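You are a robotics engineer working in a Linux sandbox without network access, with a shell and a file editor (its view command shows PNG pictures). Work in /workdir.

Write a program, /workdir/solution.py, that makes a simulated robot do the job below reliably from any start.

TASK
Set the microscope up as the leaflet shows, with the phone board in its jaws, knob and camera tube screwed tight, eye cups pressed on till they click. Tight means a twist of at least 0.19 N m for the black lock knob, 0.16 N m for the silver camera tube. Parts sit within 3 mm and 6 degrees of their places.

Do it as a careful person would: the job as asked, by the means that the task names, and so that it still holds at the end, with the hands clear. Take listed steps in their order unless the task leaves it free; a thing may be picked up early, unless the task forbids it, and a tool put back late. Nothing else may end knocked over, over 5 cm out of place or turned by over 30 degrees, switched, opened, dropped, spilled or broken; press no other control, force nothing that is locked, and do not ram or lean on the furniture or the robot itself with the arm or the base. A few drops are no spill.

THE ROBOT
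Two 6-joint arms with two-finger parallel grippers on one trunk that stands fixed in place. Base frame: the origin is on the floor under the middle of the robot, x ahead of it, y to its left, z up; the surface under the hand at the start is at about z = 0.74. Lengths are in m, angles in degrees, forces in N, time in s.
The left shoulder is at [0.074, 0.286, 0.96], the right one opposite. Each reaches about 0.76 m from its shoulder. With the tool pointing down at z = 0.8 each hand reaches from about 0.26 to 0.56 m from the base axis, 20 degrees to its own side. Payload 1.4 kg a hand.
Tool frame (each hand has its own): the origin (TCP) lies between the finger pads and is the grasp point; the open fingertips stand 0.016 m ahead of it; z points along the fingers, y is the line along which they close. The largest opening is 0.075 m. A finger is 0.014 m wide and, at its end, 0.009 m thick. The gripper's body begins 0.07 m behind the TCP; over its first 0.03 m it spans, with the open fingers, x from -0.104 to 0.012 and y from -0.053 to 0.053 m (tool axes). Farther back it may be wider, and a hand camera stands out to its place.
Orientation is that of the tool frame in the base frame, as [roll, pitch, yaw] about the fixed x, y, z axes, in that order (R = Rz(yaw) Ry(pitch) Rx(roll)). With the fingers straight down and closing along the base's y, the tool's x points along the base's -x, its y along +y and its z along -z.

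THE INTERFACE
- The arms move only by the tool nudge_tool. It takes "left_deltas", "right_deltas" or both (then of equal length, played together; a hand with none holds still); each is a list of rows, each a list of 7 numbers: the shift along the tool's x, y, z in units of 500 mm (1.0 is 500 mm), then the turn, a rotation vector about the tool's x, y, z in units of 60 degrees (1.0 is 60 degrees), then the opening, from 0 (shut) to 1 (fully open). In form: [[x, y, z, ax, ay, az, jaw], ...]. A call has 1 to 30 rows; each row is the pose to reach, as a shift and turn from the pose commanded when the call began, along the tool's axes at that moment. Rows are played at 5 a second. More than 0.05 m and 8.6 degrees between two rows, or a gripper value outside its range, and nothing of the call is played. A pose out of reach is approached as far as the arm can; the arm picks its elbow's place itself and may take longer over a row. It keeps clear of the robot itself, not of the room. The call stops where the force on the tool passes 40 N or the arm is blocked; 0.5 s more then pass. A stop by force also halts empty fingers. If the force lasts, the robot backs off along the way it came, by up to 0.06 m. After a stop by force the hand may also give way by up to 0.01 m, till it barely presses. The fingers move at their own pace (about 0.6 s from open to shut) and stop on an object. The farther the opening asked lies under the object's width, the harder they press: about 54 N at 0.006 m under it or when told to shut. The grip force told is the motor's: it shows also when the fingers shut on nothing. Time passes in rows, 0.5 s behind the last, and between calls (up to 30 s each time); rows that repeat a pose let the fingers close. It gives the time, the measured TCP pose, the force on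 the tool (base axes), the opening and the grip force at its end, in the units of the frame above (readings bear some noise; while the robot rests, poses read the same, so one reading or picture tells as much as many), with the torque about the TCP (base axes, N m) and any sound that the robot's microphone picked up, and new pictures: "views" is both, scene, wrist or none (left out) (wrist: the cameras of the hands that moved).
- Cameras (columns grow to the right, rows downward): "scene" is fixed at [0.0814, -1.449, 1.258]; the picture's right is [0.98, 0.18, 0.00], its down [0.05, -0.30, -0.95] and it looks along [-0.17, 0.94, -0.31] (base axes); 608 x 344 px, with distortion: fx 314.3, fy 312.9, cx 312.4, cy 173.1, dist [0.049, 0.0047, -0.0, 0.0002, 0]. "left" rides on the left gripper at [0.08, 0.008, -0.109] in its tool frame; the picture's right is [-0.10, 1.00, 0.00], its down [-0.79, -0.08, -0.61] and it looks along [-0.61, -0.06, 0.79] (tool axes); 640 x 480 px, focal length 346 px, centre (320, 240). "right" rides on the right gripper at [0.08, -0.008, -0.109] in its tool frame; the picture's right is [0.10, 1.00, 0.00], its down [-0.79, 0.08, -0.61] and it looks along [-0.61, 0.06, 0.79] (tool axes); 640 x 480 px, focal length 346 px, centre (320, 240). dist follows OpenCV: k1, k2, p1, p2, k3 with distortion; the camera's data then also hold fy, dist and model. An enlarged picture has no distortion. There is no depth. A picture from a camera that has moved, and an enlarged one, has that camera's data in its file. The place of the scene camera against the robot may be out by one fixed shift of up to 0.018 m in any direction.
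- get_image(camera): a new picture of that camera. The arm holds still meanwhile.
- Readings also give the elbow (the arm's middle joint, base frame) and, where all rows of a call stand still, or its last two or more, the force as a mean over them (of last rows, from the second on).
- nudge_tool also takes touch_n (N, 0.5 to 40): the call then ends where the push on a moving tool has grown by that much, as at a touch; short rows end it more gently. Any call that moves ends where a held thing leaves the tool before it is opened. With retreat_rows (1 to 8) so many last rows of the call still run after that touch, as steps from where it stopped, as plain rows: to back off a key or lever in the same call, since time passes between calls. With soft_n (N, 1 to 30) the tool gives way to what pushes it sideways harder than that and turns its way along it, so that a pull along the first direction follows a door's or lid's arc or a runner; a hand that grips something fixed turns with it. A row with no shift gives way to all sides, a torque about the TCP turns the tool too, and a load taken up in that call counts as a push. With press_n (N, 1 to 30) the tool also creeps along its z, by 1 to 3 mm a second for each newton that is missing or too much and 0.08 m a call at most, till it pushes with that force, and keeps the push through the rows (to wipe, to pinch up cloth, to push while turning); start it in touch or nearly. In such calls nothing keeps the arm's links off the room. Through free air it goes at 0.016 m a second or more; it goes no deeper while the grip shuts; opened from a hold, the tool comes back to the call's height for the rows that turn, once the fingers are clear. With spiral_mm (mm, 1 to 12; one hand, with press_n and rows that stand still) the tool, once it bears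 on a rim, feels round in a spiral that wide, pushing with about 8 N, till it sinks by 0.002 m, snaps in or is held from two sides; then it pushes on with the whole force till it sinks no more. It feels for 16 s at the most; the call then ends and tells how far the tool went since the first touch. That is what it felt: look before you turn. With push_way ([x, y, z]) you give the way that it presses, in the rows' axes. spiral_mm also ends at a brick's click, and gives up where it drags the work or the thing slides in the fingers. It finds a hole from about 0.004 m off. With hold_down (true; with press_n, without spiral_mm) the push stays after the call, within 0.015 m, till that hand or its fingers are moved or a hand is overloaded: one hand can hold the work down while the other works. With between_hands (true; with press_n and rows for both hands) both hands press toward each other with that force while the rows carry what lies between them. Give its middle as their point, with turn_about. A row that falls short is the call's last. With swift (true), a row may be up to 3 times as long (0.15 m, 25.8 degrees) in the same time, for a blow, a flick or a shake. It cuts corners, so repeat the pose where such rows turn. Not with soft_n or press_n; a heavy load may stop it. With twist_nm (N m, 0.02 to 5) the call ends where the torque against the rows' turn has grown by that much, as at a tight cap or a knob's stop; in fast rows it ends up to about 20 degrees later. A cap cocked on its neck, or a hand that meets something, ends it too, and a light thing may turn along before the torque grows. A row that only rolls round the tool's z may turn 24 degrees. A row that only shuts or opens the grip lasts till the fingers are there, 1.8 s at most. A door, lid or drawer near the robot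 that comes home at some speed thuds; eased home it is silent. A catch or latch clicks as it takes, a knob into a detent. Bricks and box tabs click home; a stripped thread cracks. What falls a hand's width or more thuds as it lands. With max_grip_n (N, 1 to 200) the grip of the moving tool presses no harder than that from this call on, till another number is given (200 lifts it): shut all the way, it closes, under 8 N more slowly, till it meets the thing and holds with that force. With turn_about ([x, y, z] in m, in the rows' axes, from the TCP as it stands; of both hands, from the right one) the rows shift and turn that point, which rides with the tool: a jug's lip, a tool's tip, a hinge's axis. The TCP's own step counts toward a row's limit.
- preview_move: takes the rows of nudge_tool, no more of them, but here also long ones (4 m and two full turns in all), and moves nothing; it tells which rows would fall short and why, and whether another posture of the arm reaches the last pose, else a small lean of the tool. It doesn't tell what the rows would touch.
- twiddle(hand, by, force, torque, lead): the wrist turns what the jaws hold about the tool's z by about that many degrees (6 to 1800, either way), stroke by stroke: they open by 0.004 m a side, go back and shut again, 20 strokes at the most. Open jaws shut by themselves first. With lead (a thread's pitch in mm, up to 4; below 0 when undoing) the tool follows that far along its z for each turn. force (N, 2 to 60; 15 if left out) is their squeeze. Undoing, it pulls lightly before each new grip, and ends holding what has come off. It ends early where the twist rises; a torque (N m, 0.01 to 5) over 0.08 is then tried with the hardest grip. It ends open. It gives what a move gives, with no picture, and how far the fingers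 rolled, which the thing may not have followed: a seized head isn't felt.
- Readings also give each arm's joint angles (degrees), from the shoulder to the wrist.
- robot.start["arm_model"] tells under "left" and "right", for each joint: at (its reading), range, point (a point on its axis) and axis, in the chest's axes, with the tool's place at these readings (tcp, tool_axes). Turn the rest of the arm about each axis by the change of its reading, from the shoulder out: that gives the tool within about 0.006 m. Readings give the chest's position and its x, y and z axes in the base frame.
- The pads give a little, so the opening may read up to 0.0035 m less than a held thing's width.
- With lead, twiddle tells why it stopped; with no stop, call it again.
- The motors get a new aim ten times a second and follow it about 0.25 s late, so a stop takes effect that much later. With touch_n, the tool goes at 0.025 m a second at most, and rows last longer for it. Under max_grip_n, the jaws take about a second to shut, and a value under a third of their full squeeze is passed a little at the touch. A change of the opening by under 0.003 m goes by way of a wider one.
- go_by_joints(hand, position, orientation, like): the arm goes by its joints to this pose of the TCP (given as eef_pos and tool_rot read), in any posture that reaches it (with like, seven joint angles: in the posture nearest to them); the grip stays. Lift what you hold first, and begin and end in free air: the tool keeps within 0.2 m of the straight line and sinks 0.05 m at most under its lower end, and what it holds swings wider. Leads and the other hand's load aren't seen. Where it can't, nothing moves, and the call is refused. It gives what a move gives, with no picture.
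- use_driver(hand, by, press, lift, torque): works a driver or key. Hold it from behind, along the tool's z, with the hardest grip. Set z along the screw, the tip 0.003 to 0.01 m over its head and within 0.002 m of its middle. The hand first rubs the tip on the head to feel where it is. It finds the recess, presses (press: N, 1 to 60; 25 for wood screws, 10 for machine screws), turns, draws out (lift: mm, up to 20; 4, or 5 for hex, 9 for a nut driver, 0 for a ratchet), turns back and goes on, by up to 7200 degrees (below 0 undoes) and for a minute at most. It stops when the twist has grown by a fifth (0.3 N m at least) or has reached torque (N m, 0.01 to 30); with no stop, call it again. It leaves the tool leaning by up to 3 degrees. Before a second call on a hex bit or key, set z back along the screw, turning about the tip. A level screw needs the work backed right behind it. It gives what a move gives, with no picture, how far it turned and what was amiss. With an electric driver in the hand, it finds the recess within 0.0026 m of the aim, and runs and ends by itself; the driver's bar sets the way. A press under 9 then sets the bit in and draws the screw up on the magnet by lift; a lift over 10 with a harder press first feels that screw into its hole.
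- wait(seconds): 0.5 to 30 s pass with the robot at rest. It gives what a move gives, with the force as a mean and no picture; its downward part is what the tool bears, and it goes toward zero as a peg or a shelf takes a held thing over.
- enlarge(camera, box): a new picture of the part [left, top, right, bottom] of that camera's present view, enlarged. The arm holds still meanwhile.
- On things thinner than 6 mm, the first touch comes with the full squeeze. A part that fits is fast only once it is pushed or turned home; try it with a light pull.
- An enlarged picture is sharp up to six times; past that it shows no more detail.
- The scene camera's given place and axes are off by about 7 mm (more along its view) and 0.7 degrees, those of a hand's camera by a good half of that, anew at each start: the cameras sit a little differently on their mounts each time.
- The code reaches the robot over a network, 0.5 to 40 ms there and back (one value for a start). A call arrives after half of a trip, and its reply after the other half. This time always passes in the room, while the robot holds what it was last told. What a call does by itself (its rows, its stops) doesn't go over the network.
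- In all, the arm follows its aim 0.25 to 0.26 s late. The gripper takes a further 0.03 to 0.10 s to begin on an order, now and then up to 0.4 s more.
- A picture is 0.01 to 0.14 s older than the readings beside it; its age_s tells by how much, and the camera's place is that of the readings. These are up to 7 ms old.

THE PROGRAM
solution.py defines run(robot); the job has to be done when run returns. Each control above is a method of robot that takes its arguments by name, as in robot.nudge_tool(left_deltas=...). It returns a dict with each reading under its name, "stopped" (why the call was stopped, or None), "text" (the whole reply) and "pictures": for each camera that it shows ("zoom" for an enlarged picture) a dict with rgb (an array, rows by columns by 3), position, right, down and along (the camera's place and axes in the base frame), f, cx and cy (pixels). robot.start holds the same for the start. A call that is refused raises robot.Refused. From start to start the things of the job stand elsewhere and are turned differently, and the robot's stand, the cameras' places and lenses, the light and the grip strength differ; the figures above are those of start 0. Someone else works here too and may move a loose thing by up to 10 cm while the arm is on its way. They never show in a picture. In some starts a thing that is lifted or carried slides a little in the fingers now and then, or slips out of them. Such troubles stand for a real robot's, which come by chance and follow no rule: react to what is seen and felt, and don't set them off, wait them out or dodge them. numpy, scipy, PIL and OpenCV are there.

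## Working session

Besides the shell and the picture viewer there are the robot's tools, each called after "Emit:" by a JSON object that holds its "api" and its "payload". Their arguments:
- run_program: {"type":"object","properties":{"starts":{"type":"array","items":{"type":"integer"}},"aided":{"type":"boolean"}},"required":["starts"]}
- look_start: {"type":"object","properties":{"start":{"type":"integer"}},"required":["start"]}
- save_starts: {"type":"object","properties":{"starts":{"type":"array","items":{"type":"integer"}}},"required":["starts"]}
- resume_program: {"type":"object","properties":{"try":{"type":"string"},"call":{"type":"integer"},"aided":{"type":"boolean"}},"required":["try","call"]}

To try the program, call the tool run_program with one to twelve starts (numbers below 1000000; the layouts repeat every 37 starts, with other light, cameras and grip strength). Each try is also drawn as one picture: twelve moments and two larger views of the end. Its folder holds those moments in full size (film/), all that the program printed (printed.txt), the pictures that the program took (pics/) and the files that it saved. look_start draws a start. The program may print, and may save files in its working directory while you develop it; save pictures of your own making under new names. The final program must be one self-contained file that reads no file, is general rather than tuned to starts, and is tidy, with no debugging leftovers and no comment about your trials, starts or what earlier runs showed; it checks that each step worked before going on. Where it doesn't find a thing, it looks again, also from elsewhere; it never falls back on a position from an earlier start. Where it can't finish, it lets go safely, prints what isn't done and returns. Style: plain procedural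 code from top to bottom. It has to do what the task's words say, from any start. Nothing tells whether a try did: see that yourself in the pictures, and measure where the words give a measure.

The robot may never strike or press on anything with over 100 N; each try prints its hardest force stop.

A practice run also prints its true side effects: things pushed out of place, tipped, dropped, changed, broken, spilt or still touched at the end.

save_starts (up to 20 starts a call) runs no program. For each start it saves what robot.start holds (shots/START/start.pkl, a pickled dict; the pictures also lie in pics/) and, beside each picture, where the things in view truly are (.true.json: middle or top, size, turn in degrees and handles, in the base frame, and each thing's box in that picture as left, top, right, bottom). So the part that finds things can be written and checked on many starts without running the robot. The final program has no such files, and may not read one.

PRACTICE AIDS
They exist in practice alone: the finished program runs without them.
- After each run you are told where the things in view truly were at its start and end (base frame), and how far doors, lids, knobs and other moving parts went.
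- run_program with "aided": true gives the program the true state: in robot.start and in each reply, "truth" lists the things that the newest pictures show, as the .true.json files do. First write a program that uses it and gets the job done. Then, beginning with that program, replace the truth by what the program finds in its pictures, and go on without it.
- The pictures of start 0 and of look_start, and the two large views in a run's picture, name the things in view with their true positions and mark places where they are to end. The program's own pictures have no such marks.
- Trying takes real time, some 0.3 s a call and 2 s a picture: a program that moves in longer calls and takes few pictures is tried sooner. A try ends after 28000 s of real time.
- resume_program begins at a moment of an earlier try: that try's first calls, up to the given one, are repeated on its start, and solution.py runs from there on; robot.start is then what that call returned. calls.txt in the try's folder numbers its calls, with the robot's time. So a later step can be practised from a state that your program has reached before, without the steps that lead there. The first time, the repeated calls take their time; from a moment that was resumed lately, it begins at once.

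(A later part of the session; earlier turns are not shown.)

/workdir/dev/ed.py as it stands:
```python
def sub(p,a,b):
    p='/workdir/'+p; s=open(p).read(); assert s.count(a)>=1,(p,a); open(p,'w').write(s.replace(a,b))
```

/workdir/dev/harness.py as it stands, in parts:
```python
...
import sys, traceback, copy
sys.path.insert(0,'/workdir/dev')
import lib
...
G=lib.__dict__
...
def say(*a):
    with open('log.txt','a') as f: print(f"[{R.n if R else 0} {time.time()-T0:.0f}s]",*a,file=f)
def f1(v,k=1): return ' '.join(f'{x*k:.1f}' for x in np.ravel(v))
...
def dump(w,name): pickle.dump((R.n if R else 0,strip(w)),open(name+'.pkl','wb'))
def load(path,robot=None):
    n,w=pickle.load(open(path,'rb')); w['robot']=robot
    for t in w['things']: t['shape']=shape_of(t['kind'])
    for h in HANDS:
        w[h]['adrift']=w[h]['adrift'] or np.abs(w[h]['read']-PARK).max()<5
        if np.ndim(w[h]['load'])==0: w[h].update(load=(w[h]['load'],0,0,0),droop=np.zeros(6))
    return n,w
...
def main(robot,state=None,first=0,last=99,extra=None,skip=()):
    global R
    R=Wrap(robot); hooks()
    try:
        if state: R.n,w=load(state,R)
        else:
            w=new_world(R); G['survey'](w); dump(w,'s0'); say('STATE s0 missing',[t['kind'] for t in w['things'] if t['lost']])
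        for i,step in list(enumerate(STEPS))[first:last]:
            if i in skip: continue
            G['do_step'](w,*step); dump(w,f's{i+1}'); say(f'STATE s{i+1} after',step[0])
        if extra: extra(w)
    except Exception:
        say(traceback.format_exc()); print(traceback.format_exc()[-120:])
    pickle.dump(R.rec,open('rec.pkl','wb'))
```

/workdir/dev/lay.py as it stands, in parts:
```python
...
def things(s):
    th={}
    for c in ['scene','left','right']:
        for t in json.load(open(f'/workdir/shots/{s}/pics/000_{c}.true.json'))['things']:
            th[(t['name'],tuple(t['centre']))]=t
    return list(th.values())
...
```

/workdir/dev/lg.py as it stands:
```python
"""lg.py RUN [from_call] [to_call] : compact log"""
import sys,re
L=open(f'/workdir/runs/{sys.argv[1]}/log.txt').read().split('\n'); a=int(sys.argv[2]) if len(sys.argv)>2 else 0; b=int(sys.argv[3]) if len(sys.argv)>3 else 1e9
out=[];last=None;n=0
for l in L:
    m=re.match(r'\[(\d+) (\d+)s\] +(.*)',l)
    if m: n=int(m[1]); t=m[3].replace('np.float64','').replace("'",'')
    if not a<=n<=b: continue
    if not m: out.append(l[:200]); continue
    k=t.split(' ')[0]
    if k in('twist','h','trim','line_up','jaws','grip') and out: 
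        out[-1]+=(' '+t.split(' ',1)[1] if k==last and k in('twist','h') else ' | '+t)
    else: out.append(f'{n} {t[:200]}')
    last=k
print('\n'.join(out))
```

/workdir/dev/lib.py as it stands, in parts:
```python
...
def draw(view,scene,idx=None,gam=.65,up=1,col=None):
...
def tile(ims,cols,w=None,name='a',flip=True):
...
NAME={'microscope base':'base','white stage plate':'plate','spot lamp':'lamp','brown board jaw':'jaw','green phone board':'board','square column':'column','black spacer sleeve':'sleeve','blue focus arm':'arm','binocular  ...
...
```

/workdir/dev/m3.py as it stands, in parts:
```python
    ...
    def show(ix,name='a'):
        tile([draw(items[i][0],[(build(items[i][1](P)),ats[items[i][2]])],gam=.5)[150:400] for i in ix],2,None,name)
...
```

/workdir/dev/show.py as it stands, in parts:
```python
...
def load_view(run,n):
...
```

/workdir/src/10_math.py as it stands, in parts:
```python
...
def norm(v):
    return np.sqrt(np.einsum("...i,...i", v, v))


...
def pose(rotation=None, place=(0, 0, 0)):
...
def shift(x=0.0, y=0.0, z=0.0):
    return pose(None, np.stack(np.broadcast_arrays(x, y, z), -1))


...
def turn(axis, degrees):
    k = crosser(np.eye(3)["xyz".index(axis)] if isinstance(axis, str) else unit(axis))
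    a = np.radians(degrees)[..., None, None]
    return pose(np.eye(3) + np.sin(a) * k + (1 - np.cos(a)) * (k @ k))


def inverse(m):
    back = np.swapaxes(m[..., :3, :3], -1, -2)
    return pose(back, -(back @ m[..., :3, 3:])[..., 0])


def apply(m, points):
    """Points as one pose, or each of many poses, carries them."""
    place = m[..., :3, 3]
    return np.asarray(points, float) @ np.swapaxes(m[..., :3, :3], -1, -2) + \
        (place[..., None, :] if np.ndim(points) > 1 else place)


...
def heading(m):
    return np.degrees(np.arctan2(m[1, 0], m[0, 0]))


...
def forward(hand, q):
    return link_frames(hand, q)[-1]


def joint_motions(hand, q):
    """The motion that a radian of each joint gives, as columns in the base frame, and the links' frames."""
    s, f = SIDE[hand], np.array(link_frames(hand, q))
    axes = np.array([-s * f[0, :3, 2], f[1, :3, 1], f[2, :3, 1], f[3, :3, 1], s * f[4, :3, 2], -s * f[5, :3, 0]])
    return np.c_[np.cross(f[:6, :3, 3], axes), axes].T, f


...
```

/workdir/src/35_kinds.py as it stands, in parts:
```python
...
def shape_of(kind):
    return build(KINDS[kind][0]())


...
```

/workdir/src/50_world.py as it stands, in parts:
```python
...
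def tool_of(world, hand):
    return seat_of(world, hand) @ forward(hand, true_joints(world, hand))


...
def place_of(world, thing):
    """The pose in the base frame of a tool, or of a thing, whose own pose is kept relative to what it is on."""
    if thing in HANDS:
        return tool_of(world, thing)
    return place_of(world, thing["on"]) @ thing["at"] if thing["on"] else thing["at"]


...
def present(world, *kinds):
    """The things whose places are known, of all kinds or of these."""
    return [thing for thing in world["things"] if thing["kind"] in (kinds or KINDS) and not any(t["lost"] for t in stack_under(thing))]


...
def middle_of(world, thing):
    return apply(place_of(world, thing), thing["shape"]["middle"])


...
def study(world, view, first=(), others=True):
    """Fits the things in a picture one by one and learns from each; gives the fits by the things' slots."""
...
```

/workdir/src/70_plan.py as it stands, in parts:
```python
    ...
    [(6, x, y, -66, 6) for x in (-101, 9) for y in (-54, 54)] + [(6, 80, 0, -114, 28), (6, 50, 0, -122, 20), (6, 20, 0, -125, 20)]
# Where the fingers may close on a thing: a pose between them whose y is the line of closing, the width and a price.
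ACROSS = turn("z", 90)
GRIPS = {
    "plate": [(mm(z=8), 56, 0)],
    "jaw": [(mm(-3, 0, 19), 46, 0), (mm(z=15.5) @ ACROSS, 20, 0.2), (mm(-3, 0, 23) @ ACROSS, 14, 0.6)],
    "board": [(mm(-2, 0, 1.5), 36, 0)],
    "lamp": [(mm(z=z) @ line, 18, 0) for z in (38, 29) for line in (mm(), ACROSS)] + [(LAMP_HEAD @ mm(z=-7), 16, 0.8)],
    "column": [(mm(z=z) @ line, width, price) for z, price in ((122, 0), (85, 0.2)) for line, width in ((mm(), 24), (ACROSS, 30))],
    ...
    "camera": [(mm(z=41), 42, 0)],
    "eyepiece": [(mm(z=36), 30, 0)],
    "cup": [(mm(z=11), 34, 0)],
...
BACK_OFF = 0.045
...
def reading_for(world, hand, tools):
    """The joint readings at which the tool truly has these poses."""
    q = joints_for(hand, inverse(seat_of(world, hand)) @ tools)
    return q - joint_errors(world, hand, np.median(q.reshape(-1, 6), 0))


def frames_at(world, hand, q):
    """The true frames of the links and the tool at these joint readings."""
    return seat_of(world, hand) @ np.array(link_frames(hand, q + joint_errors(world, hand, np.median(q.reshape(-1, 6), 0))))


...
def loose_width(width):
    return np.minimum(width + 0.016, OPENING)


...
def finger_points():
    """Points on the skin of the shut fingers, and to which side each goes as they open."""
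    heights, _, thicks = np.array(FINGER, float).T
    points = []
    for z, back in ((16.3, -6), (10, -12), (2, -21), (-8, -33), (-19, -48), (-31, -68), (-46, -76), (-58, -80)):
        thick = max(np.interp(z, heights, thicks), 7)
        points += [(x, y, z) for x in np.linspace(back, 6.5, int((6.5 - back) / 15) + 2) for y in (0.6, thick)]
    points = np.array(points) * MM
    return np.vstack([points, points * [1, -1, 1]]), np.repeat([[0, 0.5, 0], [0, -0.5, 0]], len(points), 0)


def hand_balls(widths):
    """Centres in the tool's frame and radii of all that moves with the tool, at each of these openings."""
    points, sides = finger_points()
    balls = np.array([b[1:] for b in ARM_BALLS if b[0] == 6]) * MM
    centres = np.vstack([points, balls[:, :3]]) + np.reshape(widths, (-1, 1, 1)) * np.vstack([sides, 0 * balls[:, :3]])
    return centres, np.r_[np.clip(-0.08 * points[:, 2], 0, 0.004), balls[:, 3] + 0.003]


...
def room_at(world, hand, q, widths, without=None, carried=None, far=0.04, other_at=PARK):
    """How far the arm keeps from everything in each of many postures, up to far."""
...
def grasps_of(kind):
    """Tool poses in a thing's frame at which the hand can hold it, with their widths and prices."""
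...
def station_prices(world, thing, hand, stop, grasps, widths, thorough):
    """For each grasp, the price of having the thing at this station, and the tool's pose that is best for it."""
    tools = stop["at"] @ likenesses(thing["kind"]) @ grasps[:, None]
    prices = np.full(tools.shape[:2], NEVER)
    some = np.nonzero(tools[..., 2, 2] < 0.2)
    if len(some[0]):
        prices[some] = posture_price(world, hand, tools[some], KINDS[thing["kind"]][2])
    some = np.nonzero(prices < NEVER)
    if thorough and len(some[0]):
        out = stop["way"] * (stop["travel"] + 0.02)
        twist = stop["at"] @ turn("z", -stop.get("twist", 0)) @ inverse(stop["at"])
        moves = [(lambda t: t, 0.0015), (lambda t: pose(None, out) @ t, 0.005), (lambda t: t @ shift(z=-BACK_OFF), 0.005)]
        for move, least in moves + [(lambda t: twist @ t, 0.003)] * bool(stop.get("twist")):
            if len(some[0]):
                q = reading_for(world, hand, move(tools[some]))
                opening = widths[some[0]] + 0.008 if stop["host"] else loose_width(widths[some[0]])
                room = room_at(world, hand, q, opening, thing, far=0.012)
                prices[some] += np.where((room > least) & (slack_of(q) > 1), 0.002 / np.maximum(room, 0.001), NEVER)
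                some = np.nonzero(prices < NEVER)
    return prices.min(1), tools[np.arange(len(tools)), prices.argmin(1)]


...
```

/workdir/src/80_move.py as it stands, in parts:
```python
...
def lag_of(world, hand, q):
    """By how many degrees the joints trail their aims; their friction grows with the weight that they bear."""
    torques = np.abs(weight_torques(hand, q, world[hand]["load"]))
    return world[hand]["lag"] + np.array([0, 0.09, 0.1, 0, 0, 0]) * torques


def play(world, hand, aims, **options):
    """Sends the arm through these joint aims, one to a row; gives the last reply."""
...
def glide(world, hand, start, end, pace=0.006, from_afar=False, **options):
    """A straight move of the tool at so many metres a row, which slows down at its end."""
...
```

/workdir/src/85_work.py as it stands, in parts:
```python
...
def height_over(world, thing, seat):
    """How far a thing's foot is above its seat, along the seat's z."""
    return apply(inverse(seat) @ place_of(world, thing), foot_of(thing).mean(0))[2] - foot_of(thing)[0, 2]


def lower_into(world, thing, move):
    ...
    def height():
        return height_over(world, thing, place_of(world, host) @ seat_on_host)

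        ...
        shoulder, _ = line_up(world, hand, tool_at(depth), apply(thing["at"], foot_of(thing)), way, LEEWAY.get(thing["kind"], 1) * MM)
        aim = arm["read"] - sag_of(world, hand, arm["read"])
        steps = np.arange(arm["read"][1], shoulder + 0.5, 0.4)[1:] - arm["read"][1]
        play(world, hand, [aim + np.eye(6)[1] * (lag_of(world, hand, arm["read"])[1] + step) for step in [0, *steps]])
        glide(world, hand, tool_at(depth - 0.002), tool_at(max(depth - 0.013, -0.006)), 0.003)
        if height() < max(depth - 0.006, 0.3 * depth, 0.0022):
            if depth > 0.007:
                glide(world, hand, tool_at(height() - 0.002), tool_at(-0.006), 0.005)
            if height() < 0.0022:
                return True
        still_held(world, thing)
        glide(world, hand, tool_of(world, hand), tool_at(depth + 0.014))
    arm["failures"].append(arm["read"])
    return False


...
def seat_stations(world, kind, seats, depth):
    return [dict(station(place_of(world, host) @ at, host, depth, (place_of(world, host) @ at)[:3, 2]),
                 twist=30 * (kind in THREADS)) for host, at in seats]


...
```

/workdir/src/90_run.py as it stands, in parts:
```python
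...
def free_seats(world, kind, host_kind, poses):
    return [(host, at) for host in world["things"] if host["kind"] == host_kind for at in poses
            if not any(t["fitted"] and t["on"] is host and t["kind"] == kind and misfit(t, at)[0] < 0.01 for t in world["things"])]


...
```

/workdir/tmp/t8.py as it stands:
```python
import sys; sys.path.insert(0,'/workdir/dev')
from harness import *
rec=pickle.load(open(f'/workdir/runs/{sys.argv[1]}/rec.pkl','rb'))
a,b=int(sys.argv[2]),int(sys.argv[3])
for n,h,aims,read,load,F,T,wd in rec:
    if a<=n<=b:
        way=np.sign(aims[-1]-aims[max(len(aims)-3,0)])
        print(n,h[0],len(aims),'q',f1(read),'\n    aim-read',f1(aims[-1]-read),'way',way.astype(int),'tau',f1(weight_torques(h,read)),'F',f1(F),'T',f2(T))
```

Emit:
{"api": "resume_program", "payload": {"try": "029_start2", "call": 504, "aided": true}}

```text
start 2: the program ran to its end; ended at 1764 s after 201 calls; force stops 0; side effects: ms eye2 is still touched; picture: runs/030_start2/film.png
truly, at the start (base frame, m): microscope base middle [0.329, -0.06, 0.773], turned -89.0 degrees; white stage plate middle [0.253, -0.302, 0.745], turned -82.0 degrees; brown board jaw middle [0.275, 0.428, 0.753], turned -88.0 degrees; spot lamp middle [0.517, 0.141, 0.749], turned 64.0 degrees; brown board jaw middle [0.5, -0.012, 0.753], turned 176.0 degrees; spot lamp middle [0.613, 0.25, 0.749], turned -90.0 degrees; green phone board middle [0.278, -0.457, 0.754], turned -95.0 degrees; square column middle [0.554, 0.327, 0.817], turned -69.0 degrees; black spacer sleeve middle [0.628, -0.408, 0.764], turned 68.0 degrees; blue focus arm middle [0.437, -0.448, 0.765], turned -91.0 degrees; binocular body middle [0.401, -0.315, 0.802], turned 53.0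 degrees; eyepiece middle [0.59, 0.019, 0.766], turned 22.0 degrees; eyepiece middle [0.574, -0.096, 0.766], turned 102.0 degrees; red eyepiece camera middle [0.524, 0.048, 0.768], turned -7.0 degrees; black lock knob middle [0.539, -0.233, 0.749], turned 39.0 degrees; rubber eye cup middle [0.495, 0.425, 0.747], turned -98.0 degrees
truly, at the end (base frame, m): microscope base middle [0.329, -0.06, 0.773], turned -89.0 degrees; white stage plate middle [0.295, -0.061, 0.765], turned 90.0 degrees; brown board jaw middle [0.295, -0.022, 0.774], turned 91.0 degrees; spot lamp middle [0.517, 0.141, 0.749], turned 64.0 degrees; brown board jaw middle [0.296, -0.1, 0.774], turned -91.0 degrees; spot lamp middle [0.613, 0.25, 0.749], turned -90.0 degrees; green phone board middle [0.295, -0.061, 0.781], turned -90.0 degrees; black spacer sleeve middle [0.4, -0.058, 0.83], turned 91.0 degrees; blue focus arm middle [0.339, -0.059, 0.878], turned -89.0 degrees; binocular body middle [0.294, -0.059, 0.89], turned -89.0 degrees; eyepiece middle [0.25, -0.03, 0.949], turned 119.0 degrees; eyepiece middle [0.233, -0.092, 0.975], turned 80.0 degrees; red eyepiece camera middle [0.313, -0.059, 0.959], turned 37.0 degrees; black lock knob middle [0.399, -0.058, 0.914], turned -105.0 degrees; silver camera tube middle [0.314, -0.059, 0.936], turned -51.0 degrees; return label middle [0.421, 0.585, 0.815], turned -90.0 degrees
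Trying again: the eyepiece did not go in.
Trying again: the eyepiece did not go in.
Trying again: the eyepiece did not go in.
Trying again: the eyepiece did not go in.
 line 397, in carry_out
    raise Trouble(f"the {thing['kind']} did not go in")
lib.Trouble: the eyepiece did not go in
```

```bash
cd /workdir && python dev/lg.py 030_start2 504 590 | cut -c1-200; ls runs/030_start2/v5[0-9][0-9].pkl | tr '\n' ' '
```

```text
504 MOVE eyepiece (right, (1.67), [(0, 1, 18), (2, 1, 18)], tilt, 44, 31.3 60.8 67.4 4.0 84.2 -9.8)
506 look eyepiece 0.70/0.6 [0.5 -0.3 0.1 | -0.0 -0.0 -1.4] err 0.6 -5.6 0.0
507 follow 37.0 off(world) -2.2 -1.9 -1.4 ang 0.6 F -6.2 -4.5 1.3 | trim -0.2 -0.8 -0.5 | jaws 28.6 53.6
510 follow 30.0 off(world) -2.2 -2.0 -7.5 ang 0.8 F -0.8 -0.6 -4.1 | grip (0.75, slid, 3.6)
511 look eyepiece 0.74/2.8 [-0.2 -1.8 -1.8 | -1.9 0.1 0.0] err 0.5 -6.1 1.3
511 MOVE eyepiece (right, (0.9), [(2, 1, 240)], tilt, 32, 52.2 -5.1 115.8 46.6 65.6 -87.6) | grip (0.72, slid, 0.8)
513 look base None ; body 0.53/3.0 ; arm None | line_up miss 0.25
517 follow 11.0 off(world) 0.1 -0.9 -0.2 ang 0.3 F 0.1 0.0 0.8 | h 8.8 8.8
518 follow 12.8 off(world) -3.0 -0.2 5.9 ang 0.4 F -2.3 -0.5 6.6 | h 0.6 | jaws 40.7 0.0
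520 follow 45.0 off(world) -1.1 -1.2 -1.4 ang 0.5 F -1.2 0.5 -2.9
521 look eyepiece 0.54/1.2 [-0.6 0.3 0.7 | 1.1 -1.4 -0.4] err -2.1 0.1 1.0
521 MOVE eyepiece (right, (1.56), [(0, 1, 21), (1, 1, 21)], tilt, 22, 23.3 62.0 56.4 35.9 91.6 -3.5)
523 look eyepiece 0.79/0.5 [-0.5 0.1 -0.2 | 0.1 0.1 0.0] err -1.6 -6.7 0.1
524 follow 37.0 off(world) -1.5 -1.1 -2.3 ang 0.3 F -6.2 -4.3 0.6 | trim -1.4 -1.2 -0.0 | jaws 28.7 54.4
527 follow 30.0 off(world) -1.7 -1.5 -5.5 ang 1.1 F -0.2 -0.3 -2.8 | grip (0.74, slid, 3.7)
528 look eyepiece 0.74/1.0 [0.0 0.2 0.7 | -0.1 0.4 0.0] err -2.3 -6.3 1.7
528 MOVE eyepiece (right, (0.89), [(1, 1, 240)], tilt, 18, 60.1 -14.3 123.6 48.3 92.9 -80.5) | grip (0.77, slid, 0.4)
531 look base 0.72/1.7 err -3.2 -1.1 0.1 ; body 0.52/2.8 ; arm 0.73/0.5 ; column None | line_up miss 1.21
535 follow 11.0 off(world) -0.1 0.0 -0.7 ang 0.4 F -0.8 0.2 1.1 | h 8.5 8.5
536 follow 12.5 off(world) -5.3 -1.0 9.7 ang 0.9 F -6.4 -1.4 12.5 | h 5.1
537 follow 31.0 off(world) -0.6 -1.8 -3.6 ang 0.6 F 0.8 0.0 -3.3 | grip (0.79, slid, 0.5)
538 look base 0.75/1.5 err -3.5 -1.1 0.1 ; body 0.57/1.6 ; arm 0.74/0.6 ; column None | line_up miss 0.44
543 follow 11.0 off(world) 0.8 -1.1 -1.5 ang 0.4 F -1.5 0.5 1.5 | h 7.3 7.3
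544 follow 11.3 off(world) -5.0 -1.3 9.4 ang 0.7 F -7.5 -0.4 13.5 | h 4.7
545 follow 31.4 off(world) -0.8 -1.5 -2.0 ang 0.4 F -0.1 -0.1 -3.1 | line_up miss 0.94
548 follow 11.0 off(world) -0.9 0.5 -0.6 ang 0.4 F -0.5 -0.4 1.9 | h 8.8 8.8
549 follow 12.8 off(world) -5.9 -0.0 9.1 ang 0.6 F -5.5 -0.7 13.8 | h 4.8
550 follow 31.3 off(world) -1.2 -1.4 -2.8 ang 0.6 F 1.2 -0.5 -4.1 | grip (0.78, slid, 0.5)
551 look base 0.76/1.5 err -3.7 -1.1 0.1 ; body 0.58/1.5 ; arm 0.74/0.5 ; column None | line_up miss 0.75
554 follow 11.0 off(world) 0.3 0.3 -0.8 ang 0.3 F -1.4 0.4 1.7 | h 8.1 8.1
555 follow 12.1 off(world) -4.9 -0.4 9.4 ang 0.7 F -5.8 -0.1 12.4 | h 4.6
556 follow 31.4 off(world) -1.0 -0.7 -2.3 ang 0.5 F 0.9 -1.3 -3.8 | line_up miss 0.83
559 follow 11.0 off(world) -0.7 -0.6 -0.3 ang 0.4 F -1.3 0.5 0.9 | h 9.1 9.1
560 follow 13.1 off(world) -5.7 -1.3 9.2 ang 0.6 F -6.8 -0.2 13.5 | h 4.8
561 follow 31.3 off(world) -0.9 -1.9 -1.9 ang 0.6 F 0.0 -0.2 -3.7 | grip (0.78, slid, 0.5)
562 look base 0.75/1.4 err -3.7 -1.2 0.1 ; body 0.56/1.4 ; arm 0.73/0.5 ; column None | line_up miss 0.32
565 follow 11.0 off(world) -5.7 0.4 8.7 ang 1.0 F -5.0 -0.4 12.3 | h 19.4
566 follow 16.7 off(world) -0.9 -1.1 -2.5 ang 0.8 F 0.3 -0.3 -3.0 | line_up miss 0.27
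569 follow 11.0 off(world) -0.5 0.7 -1.4 ang 0.5 F -0.7 0.4 1.6 | h 8.0 8.0
570 follow 12.0 off(world) -6.0 0.7 8.9 ang 1.0 F -6.1 -1.0 13.4 | h 4.7
571 follow 31.4 off(world) -1.2 -2.0 -2.0 ang 0.4 F 1.4 -0.3 -2.8
571 PRINT Trying again: the eyepiece did not go in.
571 MOVE eyepiece (right, (0.97), [(1, 1, 240)], tilt, 34, 63.0 -21.0 131.8 32.9 103.6 -37.1) | grip (0.78, slid, 0.3)
573 look base 0.77/1.2 err -3.7 -1.0 0.1 ; body 0.61/1.1 ; arm 0.51/0.6 ; column None | line_up miss 0.97
578 follow 11.0 off(world) 0.5 -0.4 -0.7 ang 0.3 F -1.6 1.2 2.1 | h 8.2 8.2
579 follow 12.2 off(world) -4.7 -0.6 10.0 ang 0.5 F -8.3 -1.7 13.8 | h 5.1
580 follow 30.9 off(world) -1.9 -1.0 -4.3 ang 0.4 F 1.6 -0.7 -3.0 | grip (0.80, slid, 0.4)
581 look base 0.75/0.7 err -3.6 -0.8 0.1 ; body 0.60/1.7 ; arm 0.52/0.7 ; column None | line_up miss 0.91
586 follow 11.0 off(world) 0.4 -1.6 -0.7 ang 0.5 F -1.0 -1.1 2.3 | h 8.1 8.1
587 follow 12.1 off(world) -4.3 -1.8 9.9 ang 0.3 F -8.9 -2.0 12.8 | h 4.8
588 follow 31.3 off(world) -1.2 -2.0 -3.2 ang 0.6 F 0.8 -0.5 -3.0 | line_up miss 0.30
runs/030_start2/v506.pkl runs/030_start2/v511.pkl runs/030_start2/v513.pkl runs/030_start2/v521.pkl runs/030_start2/v523.pkl runs/030_start2/v528.pkl runs/030_start2/v531.pkl runs/030_start2/v538.pkl runs/030_start2/v551.pkl runs/030_start2/v562.pkl runs/030_start2/v573.pkl runs/030_start2/v581.pkl runs/030_start2/v595.pkl 
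```

```bash
cd /workdir && python - <<'E'
import sys; sys.path.insert(0,'/workdir/dev')
from ed import sub
sub('src/70_plan.py','''        moves = [(lambda t: t, 0.0015), (lambda t: pose(None, out) @ t, 0.005), (lambda t: t @ shift(z=-BACK_OFF), 0.005)]
        for move, least in moves + [(lambda t: twist @ t, 0.003)] * bool(stop.get("twist")):
            if len(some[0]):
                q = reading_for(world, hand, move(tools[some]))
                opening = widths[some[0]] + 0.008 if stop["host"] else loose_width(widths[some[0]])
                room = room_at(world, hand, q, opening, thing, far=0.012)
''','''        wide = widths + 0.008 if stop["host"] else loose_width(widths)
        moves = [(lambda t: t, wide, 0.0015), (lambda t: t, widths - 0.0015, 0.0012), (lambda t: pose(None, out) @ t, wide, 0.005),
                 (lambda t: t @ shift(z=-BACK_OFF), wide, 0.005)]
        for move, openings, least in moves + [(lambda t: twist @ t, wide, 0.003)] * bool(stop.get("twist")):
            if len(some[0]):
                q = reading_for(world, hand, move(tools[some]))
                room = room_at(world, hand, q, openings[some[0]], thing, far=0.012)
''')
sub('src/70_plan.py','"eyepiece": [(mm(z=36), 30, 0)]','"eyepiece": [(mm(z=38), 30, 0)]')
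sub('src/85_work.py','''            if height() < 0.0022:
                return True''','''            if height() < np.clip(0.45 * depth, 0.0022, 0.008):
                return True''')
sub('dev/harness.py','''    n,w=pickle.load(open(path,'rb')); w['robot']=robot
''','''    if os.path.basename(path)[0]=='v':
        import show
        v,w=show.load_view(path.split('/')[-2],os.path.basename(path)[1:-4]); n=v['n']
        study(w,v,[t for t in w['things'] if t['on'] and not t['fitted']])
    else: n,w=pickle.load(open(path,'rb'))
    w['robot']=robot
''')
E
cat > dev/x3.py <<'E'
import harness
from harness import *
def press_test(w):
    R=harness.R
    kind,hk,poses,depth=STEPS[12]
    cups=[t for t in w['things'] if t['kind']=='cup']; t=cups[0]
    goals=seat_stations(w,kind,free_seats(w,kind,hk,poses),depth*MM)
    while t['on'] not in HANDS: G['carry_out'](w,t,G['next_move'](w,t,goals))
    m=G['next_move'](w,t,goals); ok=G['lower_into'](w,t,m); say('lowered',ok); dump(w,'c1')
    if ok: press(w,t,m)
def press(w,t,m):
    R=harness.R
    h=m['hand']; arm=w[h]; stop=m['station']; seat=place_of(w,stop['host'])@STEPS[12][2][0]
    way=stop['way']; q=arm['read'].copy(); M=joint_motions(h,q)[0]
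    tq=np.r_[-way,np.cross(seat[:3,3],-way)]@M
    for F in range(6,40,3):
        aim=q+SOFTNESS*tq*F+np.clip(tq*F/.3,-1,1)*lag_of(w,h,q)
        r=play(w,h,np.linspace(arm['aim'],aim,4)[1:])
        say('press',F,'h',f1(height_over(w,t,seat),1e3),'side',f1((inverse(seat)@place_of(w,t))[:2,3],1e3),'F',f1(r[h+'_force']),f1(r[h+'_force']@way),'cmd',f1(norm(forward(h,aim)[:3,3]-forward(h,arm['read'])[:3,3]),1e3),[k for k in r if not k.startswith(('left','right'))] if F==6 else '')
        if r['stopped'] or 'click' in r['text']: say(r['text'][:300],r['text'][-200:]); break
    play(w,h,np.linspace(arm['aim'],arm['read'],5)[1:])
    G['let_go'](w,t,stop['host']); G['look_at'](w,h,t)
E
cat > solution.py <<'E'
import sys; sys.path.insert(0,'/workdir/dev')
import harness,x3
def run(robot): harness.main(robot,state='/workdir/runs/030_start2/v521.pkl',first=11,last=12,extra=x3.press_test)
E
```

```text
(no output)
```

Emit:
{"api": "resume_program", "payload": {"try": "030_start2", "call": 521, "aided": true}}

```text
start 2: the program ran to its end; ended at 1484 s after 27 calls; force stops 0; side effects: none; picture: runs/031_start2/film.png
truly, at the start (base frame, m): microscope base middle [0.329, -0.06, 0.773], turned -89.0 degrees; white stage plate middle [0.253, -0.302, 0.745], turned -82.0 degrees; brown board jaw middle [0.275, 0.428, 0.753], turned -88.0 degrees; spot lamp middle [0.517, 0.141, 0.749], turned 64.0 degrees; brown board jaw middle [0.5, -0.012, 0.753], turned 176.0 degrees; spot lamp middle [0.613, 0.25, 0.749], turned -90.0 degrees; green phone board middle [0.278, -0.457, 0.754], turned -95.0 degrees; square column middle [0.554, 0.327, 0.817], turned -69.0 degrees; black spacer sleeve middle [0.628, -0.408, 0.764], turned 68.0 degrees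; blue focus arm middle [0.437, -0.448, 0.765], turned -91.0 degrees; binocular body middle [0.401, -0.315, 0.802], turned 53.0 degrees; eyepiece middle [0.59, 0.019, 0.766], turned 22.0 degrees; eyepiece middle [0.574, -0.096, 0.766], turned 102.0 degrees; red eyepiece camera middle [0.524, 0.048, 0.768], turned -7.0 degrees; black lock knob middle [0.539, -0.233, 0.749], turned 39.0 degrees; rubber eye cup middle [0.495, 0.425, 0.747], turned -98.0 degrees
truly, at the end (base frame, m): microscope base middle [0.329, -0.06, 0.773], turned -89.0 degrees; white stage plate middle [0.295, -0.061, 0.765], turned 90.0 degrees; spot lamp middle [0.517, 0.141, 0.749], turned 64.0 degrees; brown board jaw middle [0.295, -0.1, 0.774], turned -91.0 degrees; spot lamp middle [0.613, 0.25, 0.749], turned -90.0 degrees; green phone board middle [0.295, -0.061, 0.781], turned -90.0 degrees; black spacer sleeve middle [0.4, -0.058, 0.83], turned 91.0 degrees; blue focus arm middle [0.339, -0.059, 0.878], turned -89.0 degrees; binocular body middle [0.293, -0.059, 0.89], turned -90.0 degrees; black lock knob middle [0.399, -0.058, 0.914], turned -105.0 degrees; rubber eye cup middle [0.495, 0.425, 0.747], turned -98.0 degrees; label feeder middle [0.466, 0.585, 0.777], turned -90.0 degrees; packing insert middle [0.37, 0.17, 0.75], turned -90.0 degrees; microscope carton middle [0.785, 0.4, 0.825], turned -93.0 degrees; board stand middle [0.278, -0.457, 0.746], turned -95.0 degrees
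 raise Trouble(f"the fingers did not get round the {thing['kind']}")
lib.Trouble: the fingers did not get round the cup
```

```bash
cd /workdir && python dev/lg.py 031_start2 | cut -c1-200 | head -22; python tmp/t8.py 031_start2 540 548
```

```text
521 MOVE eyepiece (right, (2.2), [(0, 1, 117), (1, 1, 117)], tilt, 22, 23.3 60.1 57.6 36.5 91.6 -3.6)
523 look eyepiece 0.80/0.3 [-0.2 -0.2 -0.1 | 0.0 0.1 -0.3] err -1.5 -7.0 0.1
524 follow 37.0 off(world) -2.0 -1.0 -2.8 ang 0.4 F -7.1 -4.6 0.1 | trim -2.0 -1.2 -1.6 | trim -1.6 -1.7 -1.1 | jaws 28.2 54.0
528 follow 30.0 off(world) -2.4 -2.5 -5.9 ang 1.0 F -0.6 -0.8 -3.7 | grip (0.74, slid, 0.4)
529 look eyepiece 0.74/0.7 [-0.8 -0.3 -0.5 | -0.2 0.5 0.0] err -2.8 -7.5 1.6
529 MOVE eyepiece (right, (1.1), [(1, 1, 240)], tilt, 18, 60.3 -15.2 122.0 50.7 93.2 -80.1) | grip (0.78, slid, 0.3)
532 look base 0.72/1.8 err -3.2 -1.0 0.1 ; body 0.54/2.7 ; arm 0.72/0.5 ; column None | line_up miss 0.30
535 follow 11.0 off(world) 0.3 -0.1 -1.6 ang 0.5 F -0.5 -0.7 2.4 | h 7.4 7.4
536 follow 11.4 off(world) -2.8 -0.9 4.4 ang 0.4 F -3.7 1.6 9.6 | h -0.8 | jaws 41.4 0.0
538 follow 45.0 off(world) 0.6 -1.6 -1.4 ang 0.4 F -0.7 0.4 -2.2
539 look eyepiece 0.74/0.8 [0.1 -0.4 0.2 | 1.2 -0.1 -0.2] err -3.8 0.1 0.3
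539 STATE s12 after eyepiece
539 MOVE cup (left, (3.24), [(0, 0, 168), (1, 0, 168)], tilt, 0, -20.7 54.6 75.9 50.6 92.0 83.3)
544 look cup 0.79/0.6 [0.5 -1.1 0.0 | 0.1 -0.0 -0.3] err 6.3 -3.1 0.9
545 follow 37.0 off(world) -0.6 1.7 4.7 ang 0.8 F -2.8 0.0 3.4 | trim -0.5 2.5 4.5 | trim -0.5 2.4 4.5
548 follow 45.0 off(world) -2.1 -0.9 -1.4 ang 0.7 F -0.7 -0.2 -2.4
548 Traceback (most recent call last):
  File "/workdir/dev/harness.py", line 99, in main
    if extra: extra(w)
              ~~~~~^^^
  File "/workdir/dev/x3.py", line 8, in press_test
    while t['on'] not in HANDS: G['carry_out'](w,t,G['next_move'](w,t,goals))
541 r 34 q -62.0 -37.8 134.7 22.8 89.4 -0.6 
    aim-read -0.2 -0.6 1.1 -1.5 0.4 0.9 way [-1 -1  1 -1  1  1] tau 0.0 1.1 6.0 1.4 0.0 0.0 F 1.3 -0.8 3.0 T 0.08 0.07 0.04
543 l 21 q -21.0 49.9 73.7 58.2 91.8 82.7 
    aim-read 0.3 1.4 -0.7 -1.1 0.2 0.6 way [ 0  1  0 -1  0  0] tau 0.0 10.5 4.4 -0.1 0.0 0.0 F -4.8 -0.9 0.5 T -0.03 0.03 -0.01
544 l 2 q -21.0 49.9 73.6 58.0 91.8 82.7 
    aim-read 0.3 1.3 -0.5 -0.9 0.2 0.6 way [0 0 0 0 0 0] tau 0.0 10.5 4.4 -0.0 0.0 0.0 F -5.8 -1.8 0.5 T -0.06 0.05 -0.04
545 l 15 q -20.5 54.0 75.7 51.4 92.9 83.5 
    aim-read 0.2 2.0 1.1 -1.9 -0.0 0.3 way [-1  1  1 -1  1 -1] tau 0.0 10.7 4.2 -0.0 0.0 0.0 F -2.8 0.0 3.4 T 0.22 -0.08 0.05
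546 l 2 q -20.7 54.0 75.7 51.3 92.7 83.4 
    aim-read 0.2 2.0 1.1 -1.8 -1.4 -0.8 way [-1  1  1 -1 -1 -1] tau 0.0 10.7 4.2 -0.0 0.0 0.0 F -1.9 -0.3 5.8 T 0.55 -0.24 0.25
547 l 2 q -20.6 54.0 75.7 51.3 92.8 83.5 
    aim-read -0.0 2.1 1.1 -1.8 -1.5 -0.8 way [ 1  1  1 -1 -1 -1] tau 0.0 10.7 4.2 -0.0 0.0 0.0 F -1.4 -1.0 6.1 T 0.65 -0.30 0.19
548 l 10 q -20.5 50.0 72.6 59.1 93.0 83.5 
    aim-read -0.1 -1.8 -0.7 0.5 -0.2 -0.0 way [ 1 -1 -1  1 -1  1] tau 0.0 10.5 4.4 -0.1 0.0 0.0 F -0.7 -0.2 -2.4 T 0.01 -0.04 -0.01
```

```bash
cd /workdir && python dev/show.py -w 031_start2 544 && python - <<'E'
import sys; sys.path.insert(0,'/workdir/dev')
from harness import *
n,w=load('/workdir/runs/031_start2/v544.pkl')
for t in present(w,'cup','box','carton','tray','leaflet'): print(t['kind'],f1(middle_of(w,t),1e3),f1(heading(t['at'])))
g=grasps_of('cup')[0][168]; print(g[:3,3]*1e3,g[:3,2])
T=frames_at(w,'left',np.array([[-20.5,54,75.7,51.4,92.9,83.5]]))[6][0]; print(T)
import lay
for t in lay.things(2):
    if t['centre'][1]>.38: print(t['name'],t['centre'],t['size'],t['yaw'])
E
```

```text
tray 371.7 168.1 750.1 89.1
leaflet 803.1 -16.6 867.6 92.3
carton 790.4 388.4 825.0 86.3
box 476.2 587.0 775.5 -91.2
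cup 501.3 421.9 747.9 -17.4
cup 451.4 323.8 748.1 -17.4
[-0.   0.  22.5] [ 0.  0. -1.]
[[ 0.2238 -0.9746 -0.0024  0.5004]
 [-0.9745 -0.2238  0.0156  0.4236]
 [-0.0158 -0.0011 -0.9999  0.7674]
 [ 0.      0.      0.      1.    ]]
brown board jaw [0.275, 0.428, 0.753] [0.02, 0.046, 0.027] -88.0
rubber eye cup [0.495, 0.425, 0.747] [0.034, 0.034, 0.015] -98.0
```

View /workdir/tmp/a.png

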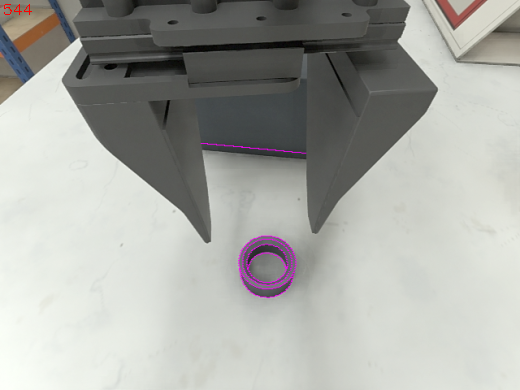

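```bash
cd /workdir && cat > dev/x4.py <<'E'
import harness
from harness import *
def probe(w):
    R=harness.R; h='right'; arm=w[h]
    cam=present(w,'camera')[0]; top=apply(place_of(w,cam),[0,0,.056])
    rot=(turn('z',90)@turn('y',180))[:3,:3]   # tool x = -y, rear toward +y
    first=True
    for wd,yo,ds in ((0,0,(12,22,32,42,55,70,85,100,112)),(.075,60,(12,25,40,55,70,85,100,112)),(.075,0,(12,50,90)),(.075,82,(-21,40,85)),(0,70,(-21,40,85))):
        for d in ds:
            def tool(z): return pose(rot,top-rot@np.array([-(d+20)*MM,yo*MM,z*MM]))
            arm['jaw']=wd/OPENING
            if first: G['travel'](w,h,reading_for(w,h,tool(35))); first=False
            else: G['withdraw'](w,h,UP*(top[2]+.035-tool_of(w,h)[2,3]),.02); lib.glide(w,h,tool_of(w,h),tool(35),.02)
            z=min(15,25-.55*d) if yo<70 and not (wd and not yo) else -5
            while z>-85:
                r=lib.glide(w,h,tool_of(w,h),tool(z),.012)
                T=tool_of(w,h); off=T[2,3]-tool(z)[2,3]
                if off>.0035: break
                z-=7
            p=apply(inverse(T),top+rot@[.020,0,0]) 
            say('PROBE',wd,yo,d,'edge',f1(p,1e3),'off',f1(off,1e3),'Fz',f1(r[h+'_force'][2]))
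    G['withdraw'](w,h,UP*.1,.02)
E
cat > solution.py <<'E'
import sys; sys.path.insert(0,'/workdir/dev')
import harness,x4
def run(robot): harness.main(robot,state='/workdir/runs/029_start2/s11.pkl',first=11,last=11,extra=x4.probe)
E
python - <<'E'
import sys; sys.path.insert(0,'/workdir/dev')
from harness import *
import lay
seen={}
for s in range(20):
    for t in lay.things(s):
        if NAME.get(t['name']) in (None,'box'): seen.setdefault(t['name'],[]).append((s,t['centre'],t['size'],t['yaw']))
for k,v in seen.items(): print(k,len(v),v[:2])
E
```

```text
(no output)
```

Emit:
{"api": "resume_program", "payload": {"try": "029_start2", "call": 504, "aided": true}}

```text
start 2: the program ran to its end; ended at 1956 s after 263 calls; force stops 0; side effects: none; picture: runs/032_start2/film.png
truly, at the start (base frame, m): microscope base middle [0.329, -0.06, 0.773], turned -89.0 degrees; white stage plate middle [0.253, -0.302, 0.745], turned -82.0 degrees; brown board jaw middle [0.275, 0.428, 0.753], turned -88.0 degrees; spot lamp middle [0.517, 0.141, 0.749], turned 64.0 degrees; brown board jaw middle [0.5, -0.012, 0.753], turned 176.0 degrees; spot lamp middle [0.613, 0.25, 0.749], turned -90.0 degrees; green phone board middle [0.278, -0.457, 0.754], turned -95.0 degrees; square column middle [0.554, 0.327, 0.817], turned -69.0 degrees; black spacer sleeve middle [0.628, -0.408, 0.764], turned 68.0 degrees; blue focus arm middle [0.437, -0.448, 0.765], turned -91.0 degrees; binocular body middle [0.401, -0.315, 0.802], turned 53.0 degrees; eyepiece middle [0.59, 0.019, 0.766], turned 22.0 degrees; eyepiece middle [0.574, -0.096, 0.766], turned 102.0 degrees; red eyepiece camera middle [0.524, 0.048, 0.768], turned -7.0 degrees; black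 lock knob middle [0.539, -0.233, 0.749], turned 39.0 degrees; rubber eye cup middle [0.495, 0.425, 0.747], turned -98.0 degrees
truly, at the end (base frame, m): microscope base middle [0.329, -0.06, 0.773], turned -89.0 degrees; white stage plate middle [0.295, -0.061, 0.765], turned 90.0 degrees; brown board jaw middle [0.295, -0.022, 0.774], turned 91.0 degrees; spot lamp middle [0.517, 0.141, 0.749], turned 64.0 degrees; brown board jaw middle [0.295, -0.1, 0.774], turned -91.0 degrees; spot lamp middle [0.613, 0.25, 0.749], turned -90.0 degrees; green phone board middle [0.295, -0.061, 0.781], turned -90.0 degrees; black spacer sleeve middle [0.4, -0.059, 0.83], turned 90.0 degrees; blue focus arm middle [0.339, -0.059, 0.878], turned -89.0 degrees; binocular body middle [0.293, -0.059, 0.89], turned -90.0 degrees; eyepiece middle [0.59, 0.019, 0.766], turned 22.0 degrees; eyepiece middle [0.574, -0.096, 0.766], turned 102.0 degrees; red eyepiece camera middle [0.313, -0.058, 0.959], turned 21.0 degrees; black lock knob middle [0.399, -0.058, 0.914], turned -105.0 degrees; rubber eye cup middle [0.447, 0.325, 0.747], turned 130.0 degrees; silver camera tube middle [0.314, -0.058, 0.936], turned -51.0 degrees
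```

```bash
cd /workdir && grep PROBE runs/032_start2/log.txt | cut -d' ' -f4-; grep -n "NAME" dev/lib.py | head -3 | cut -c1-600; grep -l "label feeder" -r shots/*/pics/*.json runs/*/pics/*.json 2>/dev/null | head -3
```

```text
0 0 12 edge -10.8 0.6 4.7 off 3.6 Fz 3.5
0 0 22 edge -20.9 -0.5 4.6 off 5.4 Fz 5.0
0 0 32 edge -30.7 0.2 4.6 off 3.9 Fz 5.0
0 0 42 edge -41.1 -0.5 -13.3 off 5.4 Fz 5.1
0 0 55 edge -54.2 -0.0 -33.6 off 6.3 Fz 6.6
0 0 70 edge -69.4 -0.6 -33.9 off 7.2 Fz 10.5
0 0 85 edge -84.4 -0.6 -48.1 off 8.2 Fz 10.3
0 0 100 edge -99.6 -1.2 -79.1 off -0.3 Fz 2.9
0 0 112 edge -111.8 -0.1 -79.4 off -1.0 Fz 1.0
0.075 60 12 edge -46.4 33.4 -34.5 off 6.1 Fz 3.6
0.075 60 25 edge -61.4 30.8 -35.2 off 9.2 Fz 5.2
0.075 60 40 edge -75.5 35.6 -48.6 off 4.3 Fz 2.1
0.075 60 55 edge -86.5 42.7 -82.5 off -0.3 Fz 1.9
0.075 60 70 edge -98.3 39.6 -86.9 off -3.3 Fz 0.9
0.075 60 85 edge -116.2 37.9 -86.7 off -1.6 Fz -0.5
0.075 60 100 edge -128.8 39.6 -82.3 off -3.0 Fz -0.8
0.075 60 112 edge -139.4 43.5 -81.1 off -2.6 Fz -0.6
0.075 0 12 edge -47.0 -22.0 -40.8 off 7.1 Fz 5.3
0.075 0 50 edge -84.1 -21.7 -72.2 off 4.3 Fz 3.4
0.075 0 90 edge -118.9 -18.5 -85.7 off -3.2 Fz -0.4
0.075 82 -21 edge -47.7 29.2 -57.8 off 4.1 Fz 2.5
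0.075 82 40 edge -95.1 45.9 -86.5 off -4.4 Fz -0.7
0.075 82 85 edge -139.8 44.3 -87.2 off -5.1 Fz -0.9
0 70 -21 edge -61.2 11.5 -35.7 off 3.7 Fz 1.5
0 70 40 edge -97.7 30.9 -97.0 off -13.9 Fz -0.4
0 70 85 edge -137.1 34.1 -95.8 off -13.8 Fz -0.8
58:NAME={'microscope base':'base','white stage plate':'plate','spot lamp':'lamp','brown board jaw':'jaw','green phone board':'board','square column':'column','black spacer sleeve':'sleeve','blue focus arm':'arm','binocular body':'body','eyepiece':'eyepiece','red eyepiece camera':'camera','black lock knob':'knob','rubber eye cup':'cup','silver camera tube':'tube','packing insert':'tray'}
59:def tpose(t): return shift(*t['centre'])@turn('z',t['yaw'])@shift(*-shape_of(NAME[t['name']])['middle'])
```

```bash
cd /workdir && ls runs/01[67]_start*/search*.pkl; python - <<'E'
import sys; sys.path.insert(0,'/workdir/dev')
from harness import *
import glob
ims=[]
for run in ('017_start2','017_start0'):
    views,w=pickle.load(open(sorted(glob.glob(f'/workdir/runs/{run}/search*.pkl'))[0],'rb'))
    for t in w['things']: t['shape']=shape_of(t['kind'])
    for h in HANDS: w[h]['load']=NO_LOAD
    th=present(w,'box','carton','leaflet','tray')
    for v in views[6:9]:
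        sc=[(t['shape'],inverse(v['camera'])@t['at']) for t in th]
        ims.append(draw(v,sc))
tile(ims,3,440)
E
```

```text
runs/016_start2/search35.pkl
runs/016_start2/search48.pkl
runs/017_start0/search37.pkl
runs/017_start2/search145.pkl
runs/017_start2/search35.pkl
```

View /workdir/tmp/a.png

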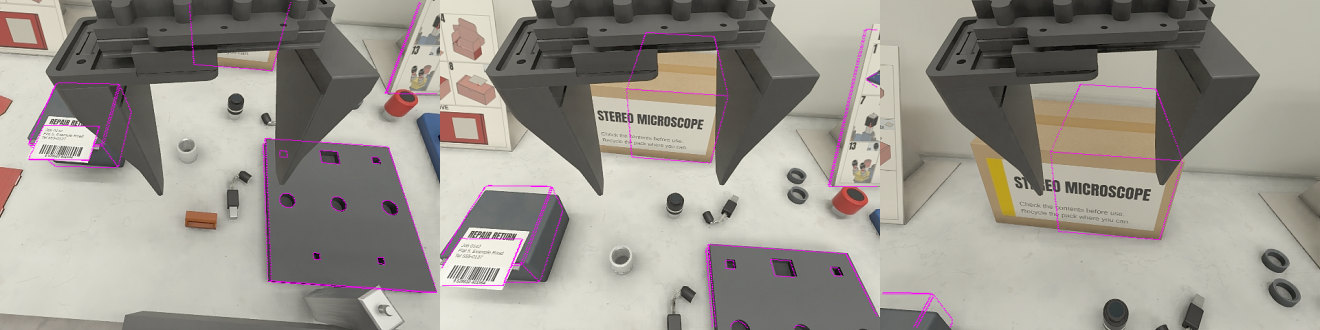

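```bash
cd /workdir && python - <<'E'
import sys; sys.path.insert(0,'/workdir/dev')
from lib import *
import glob
seen={}
def walk(o,run,d=0):
    if isinstance(o,dict):
        if 'name' in o and 'centre' in o:
            if o['name'] not in NAME or o['name']=='packing insert': seen.setdefault(o['name'],{})[run]=(o['centre'],o['size'],o['yaw'],o.get('foot_top_z'))
        else:
            for k,v in o.items():
                if k!='rgb': walk(v,run,d+1)
    elif isinstance(o,(list,tuple)) and d<6:
        for v in o: walk(v,run,d+1)
for f in sorted(glob.glob('/workdir/runs/01[12]*/log.pkl')): walk(pickle.load(open(f,'rb')),f.split('/')[-2][4:])
for k,v in seen.items():
    print(k,len(v))
    for r,x in list(v.items())[:(6 if 'feeder' in k or 'carton' in k or 'insert' in k else 1)]: print('    ',r,x)
E
```

```text
microscope carton 1
     start0 ([0.735, 0.4, 0.825], [0.3, 0.18, 0.17], -93.0, [0.74, 0.91])
packing insert 2
     start0 ([0.32, 0.17, 0.75], [0.22, 0.23, 0.021], -90.0, [0.74, 0.761])
     start5 ([0.42, 0.12, 0.75], [0.22, 0.23, 0.021], -90.0, [0.74, 0.761])
```

```bash
cd /workdir && python - <<'E'
import sys; sys.path.insert(0,'/workdir/dev')
from ed import sub
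sub('src/70_plan.py','''    heights, _, thicks = np.array(FINGER, float).T
    points = []
    for z, back in ((16.3, -6), (10, -12), (2, -21), (-8, -33), (-19, -48), (-31, -68), (-46, -76), (-58, -80)):
        thick = max(np.interp(z, heights, thicks), 7)
        points += [(x, y, z) for x in np.linspace(back, 6.5, int((6.5 - back) / 15) + 2) for y in (0.6, thick)]
    points = np.array(points) * MM
''','''    points = np.array([(x, y, z) for z, back, thick in FINGER_STEPS for y in (0.6, thick)
                       for x in np.linspace(back, 6.5, int((6.5 - back) / 15) + 2)]) * MM
''')
sub('src/70_plan.py','''# Where the fingers may close on a thing''','''# The room that a finger takes up: at each z of the tool, how far back along x it reaches and how thick it is.
FINGER_STEPS = ((16.3, -7, 7), (10, -7, 8), (4.6, -36, 9), (-4, -36, 9), (-13.3, -51, 15), (-23, -51, 16), (-33.7, -74, 21), (-48, -88, 22), (-60, -88, 22))
# Where the fingers may close on a thing''')
sub('src/70_plan.py','np.clip(-0.08 * points[:, 2], 0, 0.004)','np.clip(-0.06 * points[:, 2], 0, 0.003)')
sub('dev/harness.py','''    pickle.dump(R.rec,open('rec.pkl','wb'))''','''    pickle.dump(R.rec,open('rec.pkl','wb')); pickle.dump(R.truth,open('truth.pkl','wb'))''')
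sub('dev/x3.py',"t=cups[0]","t=cups[1]")
E
cat > solution.py <<'E'
import sys; sys.path.insert(0,'/workdir/dev')
import harness,x3
def run(robot): harness.main(robot,state='/workdir/runs/031_start2/s12.pkl',first=12,last=12,extra=x3.press_test)
E
python - <<'E'
import sys; sys.path.insert(0,'/workdir/dev')
from harness import *
for k in GRIPS: print(k,len(grasps_of(k)[0]),end='; ')
E
```

```text
plate 230; jaw 960; board 480; lamp 1577; column 640; sleeve 480; arm 251; knob 240; body 762; tube 240; camera 240; eyepiece 240; cup 240; 
```

Emit:
{"api": "resume_program", "payload": {"try": "031_start2", "call": 539, "aided": true}}

```text
start 2: the program ran to its end; ended at 1542 s after 38 calls; force stops 0; side effects: none; picture: runs/033_start2/film.png
truly, at the start (base frame, m): microscope base middle [0.329, -0.06, 0.773], turned -89.0 degrees; white stage plate middle [0.253, -0.302, 0.745], turned -82.0 degrees; brown board jaw middle [0.275, 0.428, 0.753], turned -88.0 degrees; spot lamp middle [0.517, 0.141, 0.749], turned 64.0 degrees; brown board jaw middle [0.5, -0.012, 0.753], turned 176.0 degrees; spot lamp middle [0.613, 0.25, 0.749], turned -90.0 degrees; green phone board middle [0.278, -0.457, 0.754], turned -95.0 degrees; square column middle [0.554, 0.327, 0.817], turned -69.0 degrees; black spacer sleeve middle [0.628, -0.408, 0.764], turned 68.0 degrees; blue focus arm middle [0.437, -0.448, 0.765], turned -91.0 degrees; binocular body middle [0.401, -0.315, 0.802], turned 53.0 degrees; eyepiece middle [0.59, 0.019, 0.766], turned 22.0 degrees; eyepiece middle [0.574, -0.096, 0.766], turned 102.0 degrees; red eyepiece camera middle [0.524, 0.048, 0.768], turned -7.0 degrees; black lock knob middle [0.539, -0.233, 0.749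], turned 39.0 degrees; rubber eye cup middle [0.495, 0.425, 0.747], turned -98.0 degrees
truly, at the end (base frame, m): microscope base middle [0.329, -0.06, 0.773], turned -89.0 degrees; white stage plate middle [0.295, -0.061, 0.765], turned 90.0 degrees; brown board jaw middle [0.295, -0.022, 0.774], turned 91.0 degrees; spot lamp middle [0.517, 0.141, 0.749], turned 64.0 degrees; brown board jaw middle [0.296, -0.1, 0.774], turned -91.0 degrees; spot lamp middle [0.613, 0.25, 0.749], turned -90.0 degrees; green phone board middle [0.295, -0.061, 0.781], turned -90.0 degrees; black spacer sleeve middle [0.4, -0.059, 0.83], turned 91.0 degrees; blue focus arm middle [0.339, -0.06, 0.878], turned -89.0 degrees; binocular body middle [0.293, -0.06, 0.89], turned -90.0 degrees; eyepiece middle [0.251, -0.029, 0.948], turned 116.0 degrees; eyepiece middle [0.25, -0.089, 0.949], turned -143.0 degrees; red eyepiece camera middle [0.313, -0.059, 0.959], turned 35.0 degrees; black lock knob middle [0.399, -0.059, 0.914], turned -105.0 degrees; rubber eye cup middle [0.495, 0.425, 0.747], turned -98.0 degrees; rubber eye cup middle [0.239, -0.029, 0.973], turned 71.0 degrees
```

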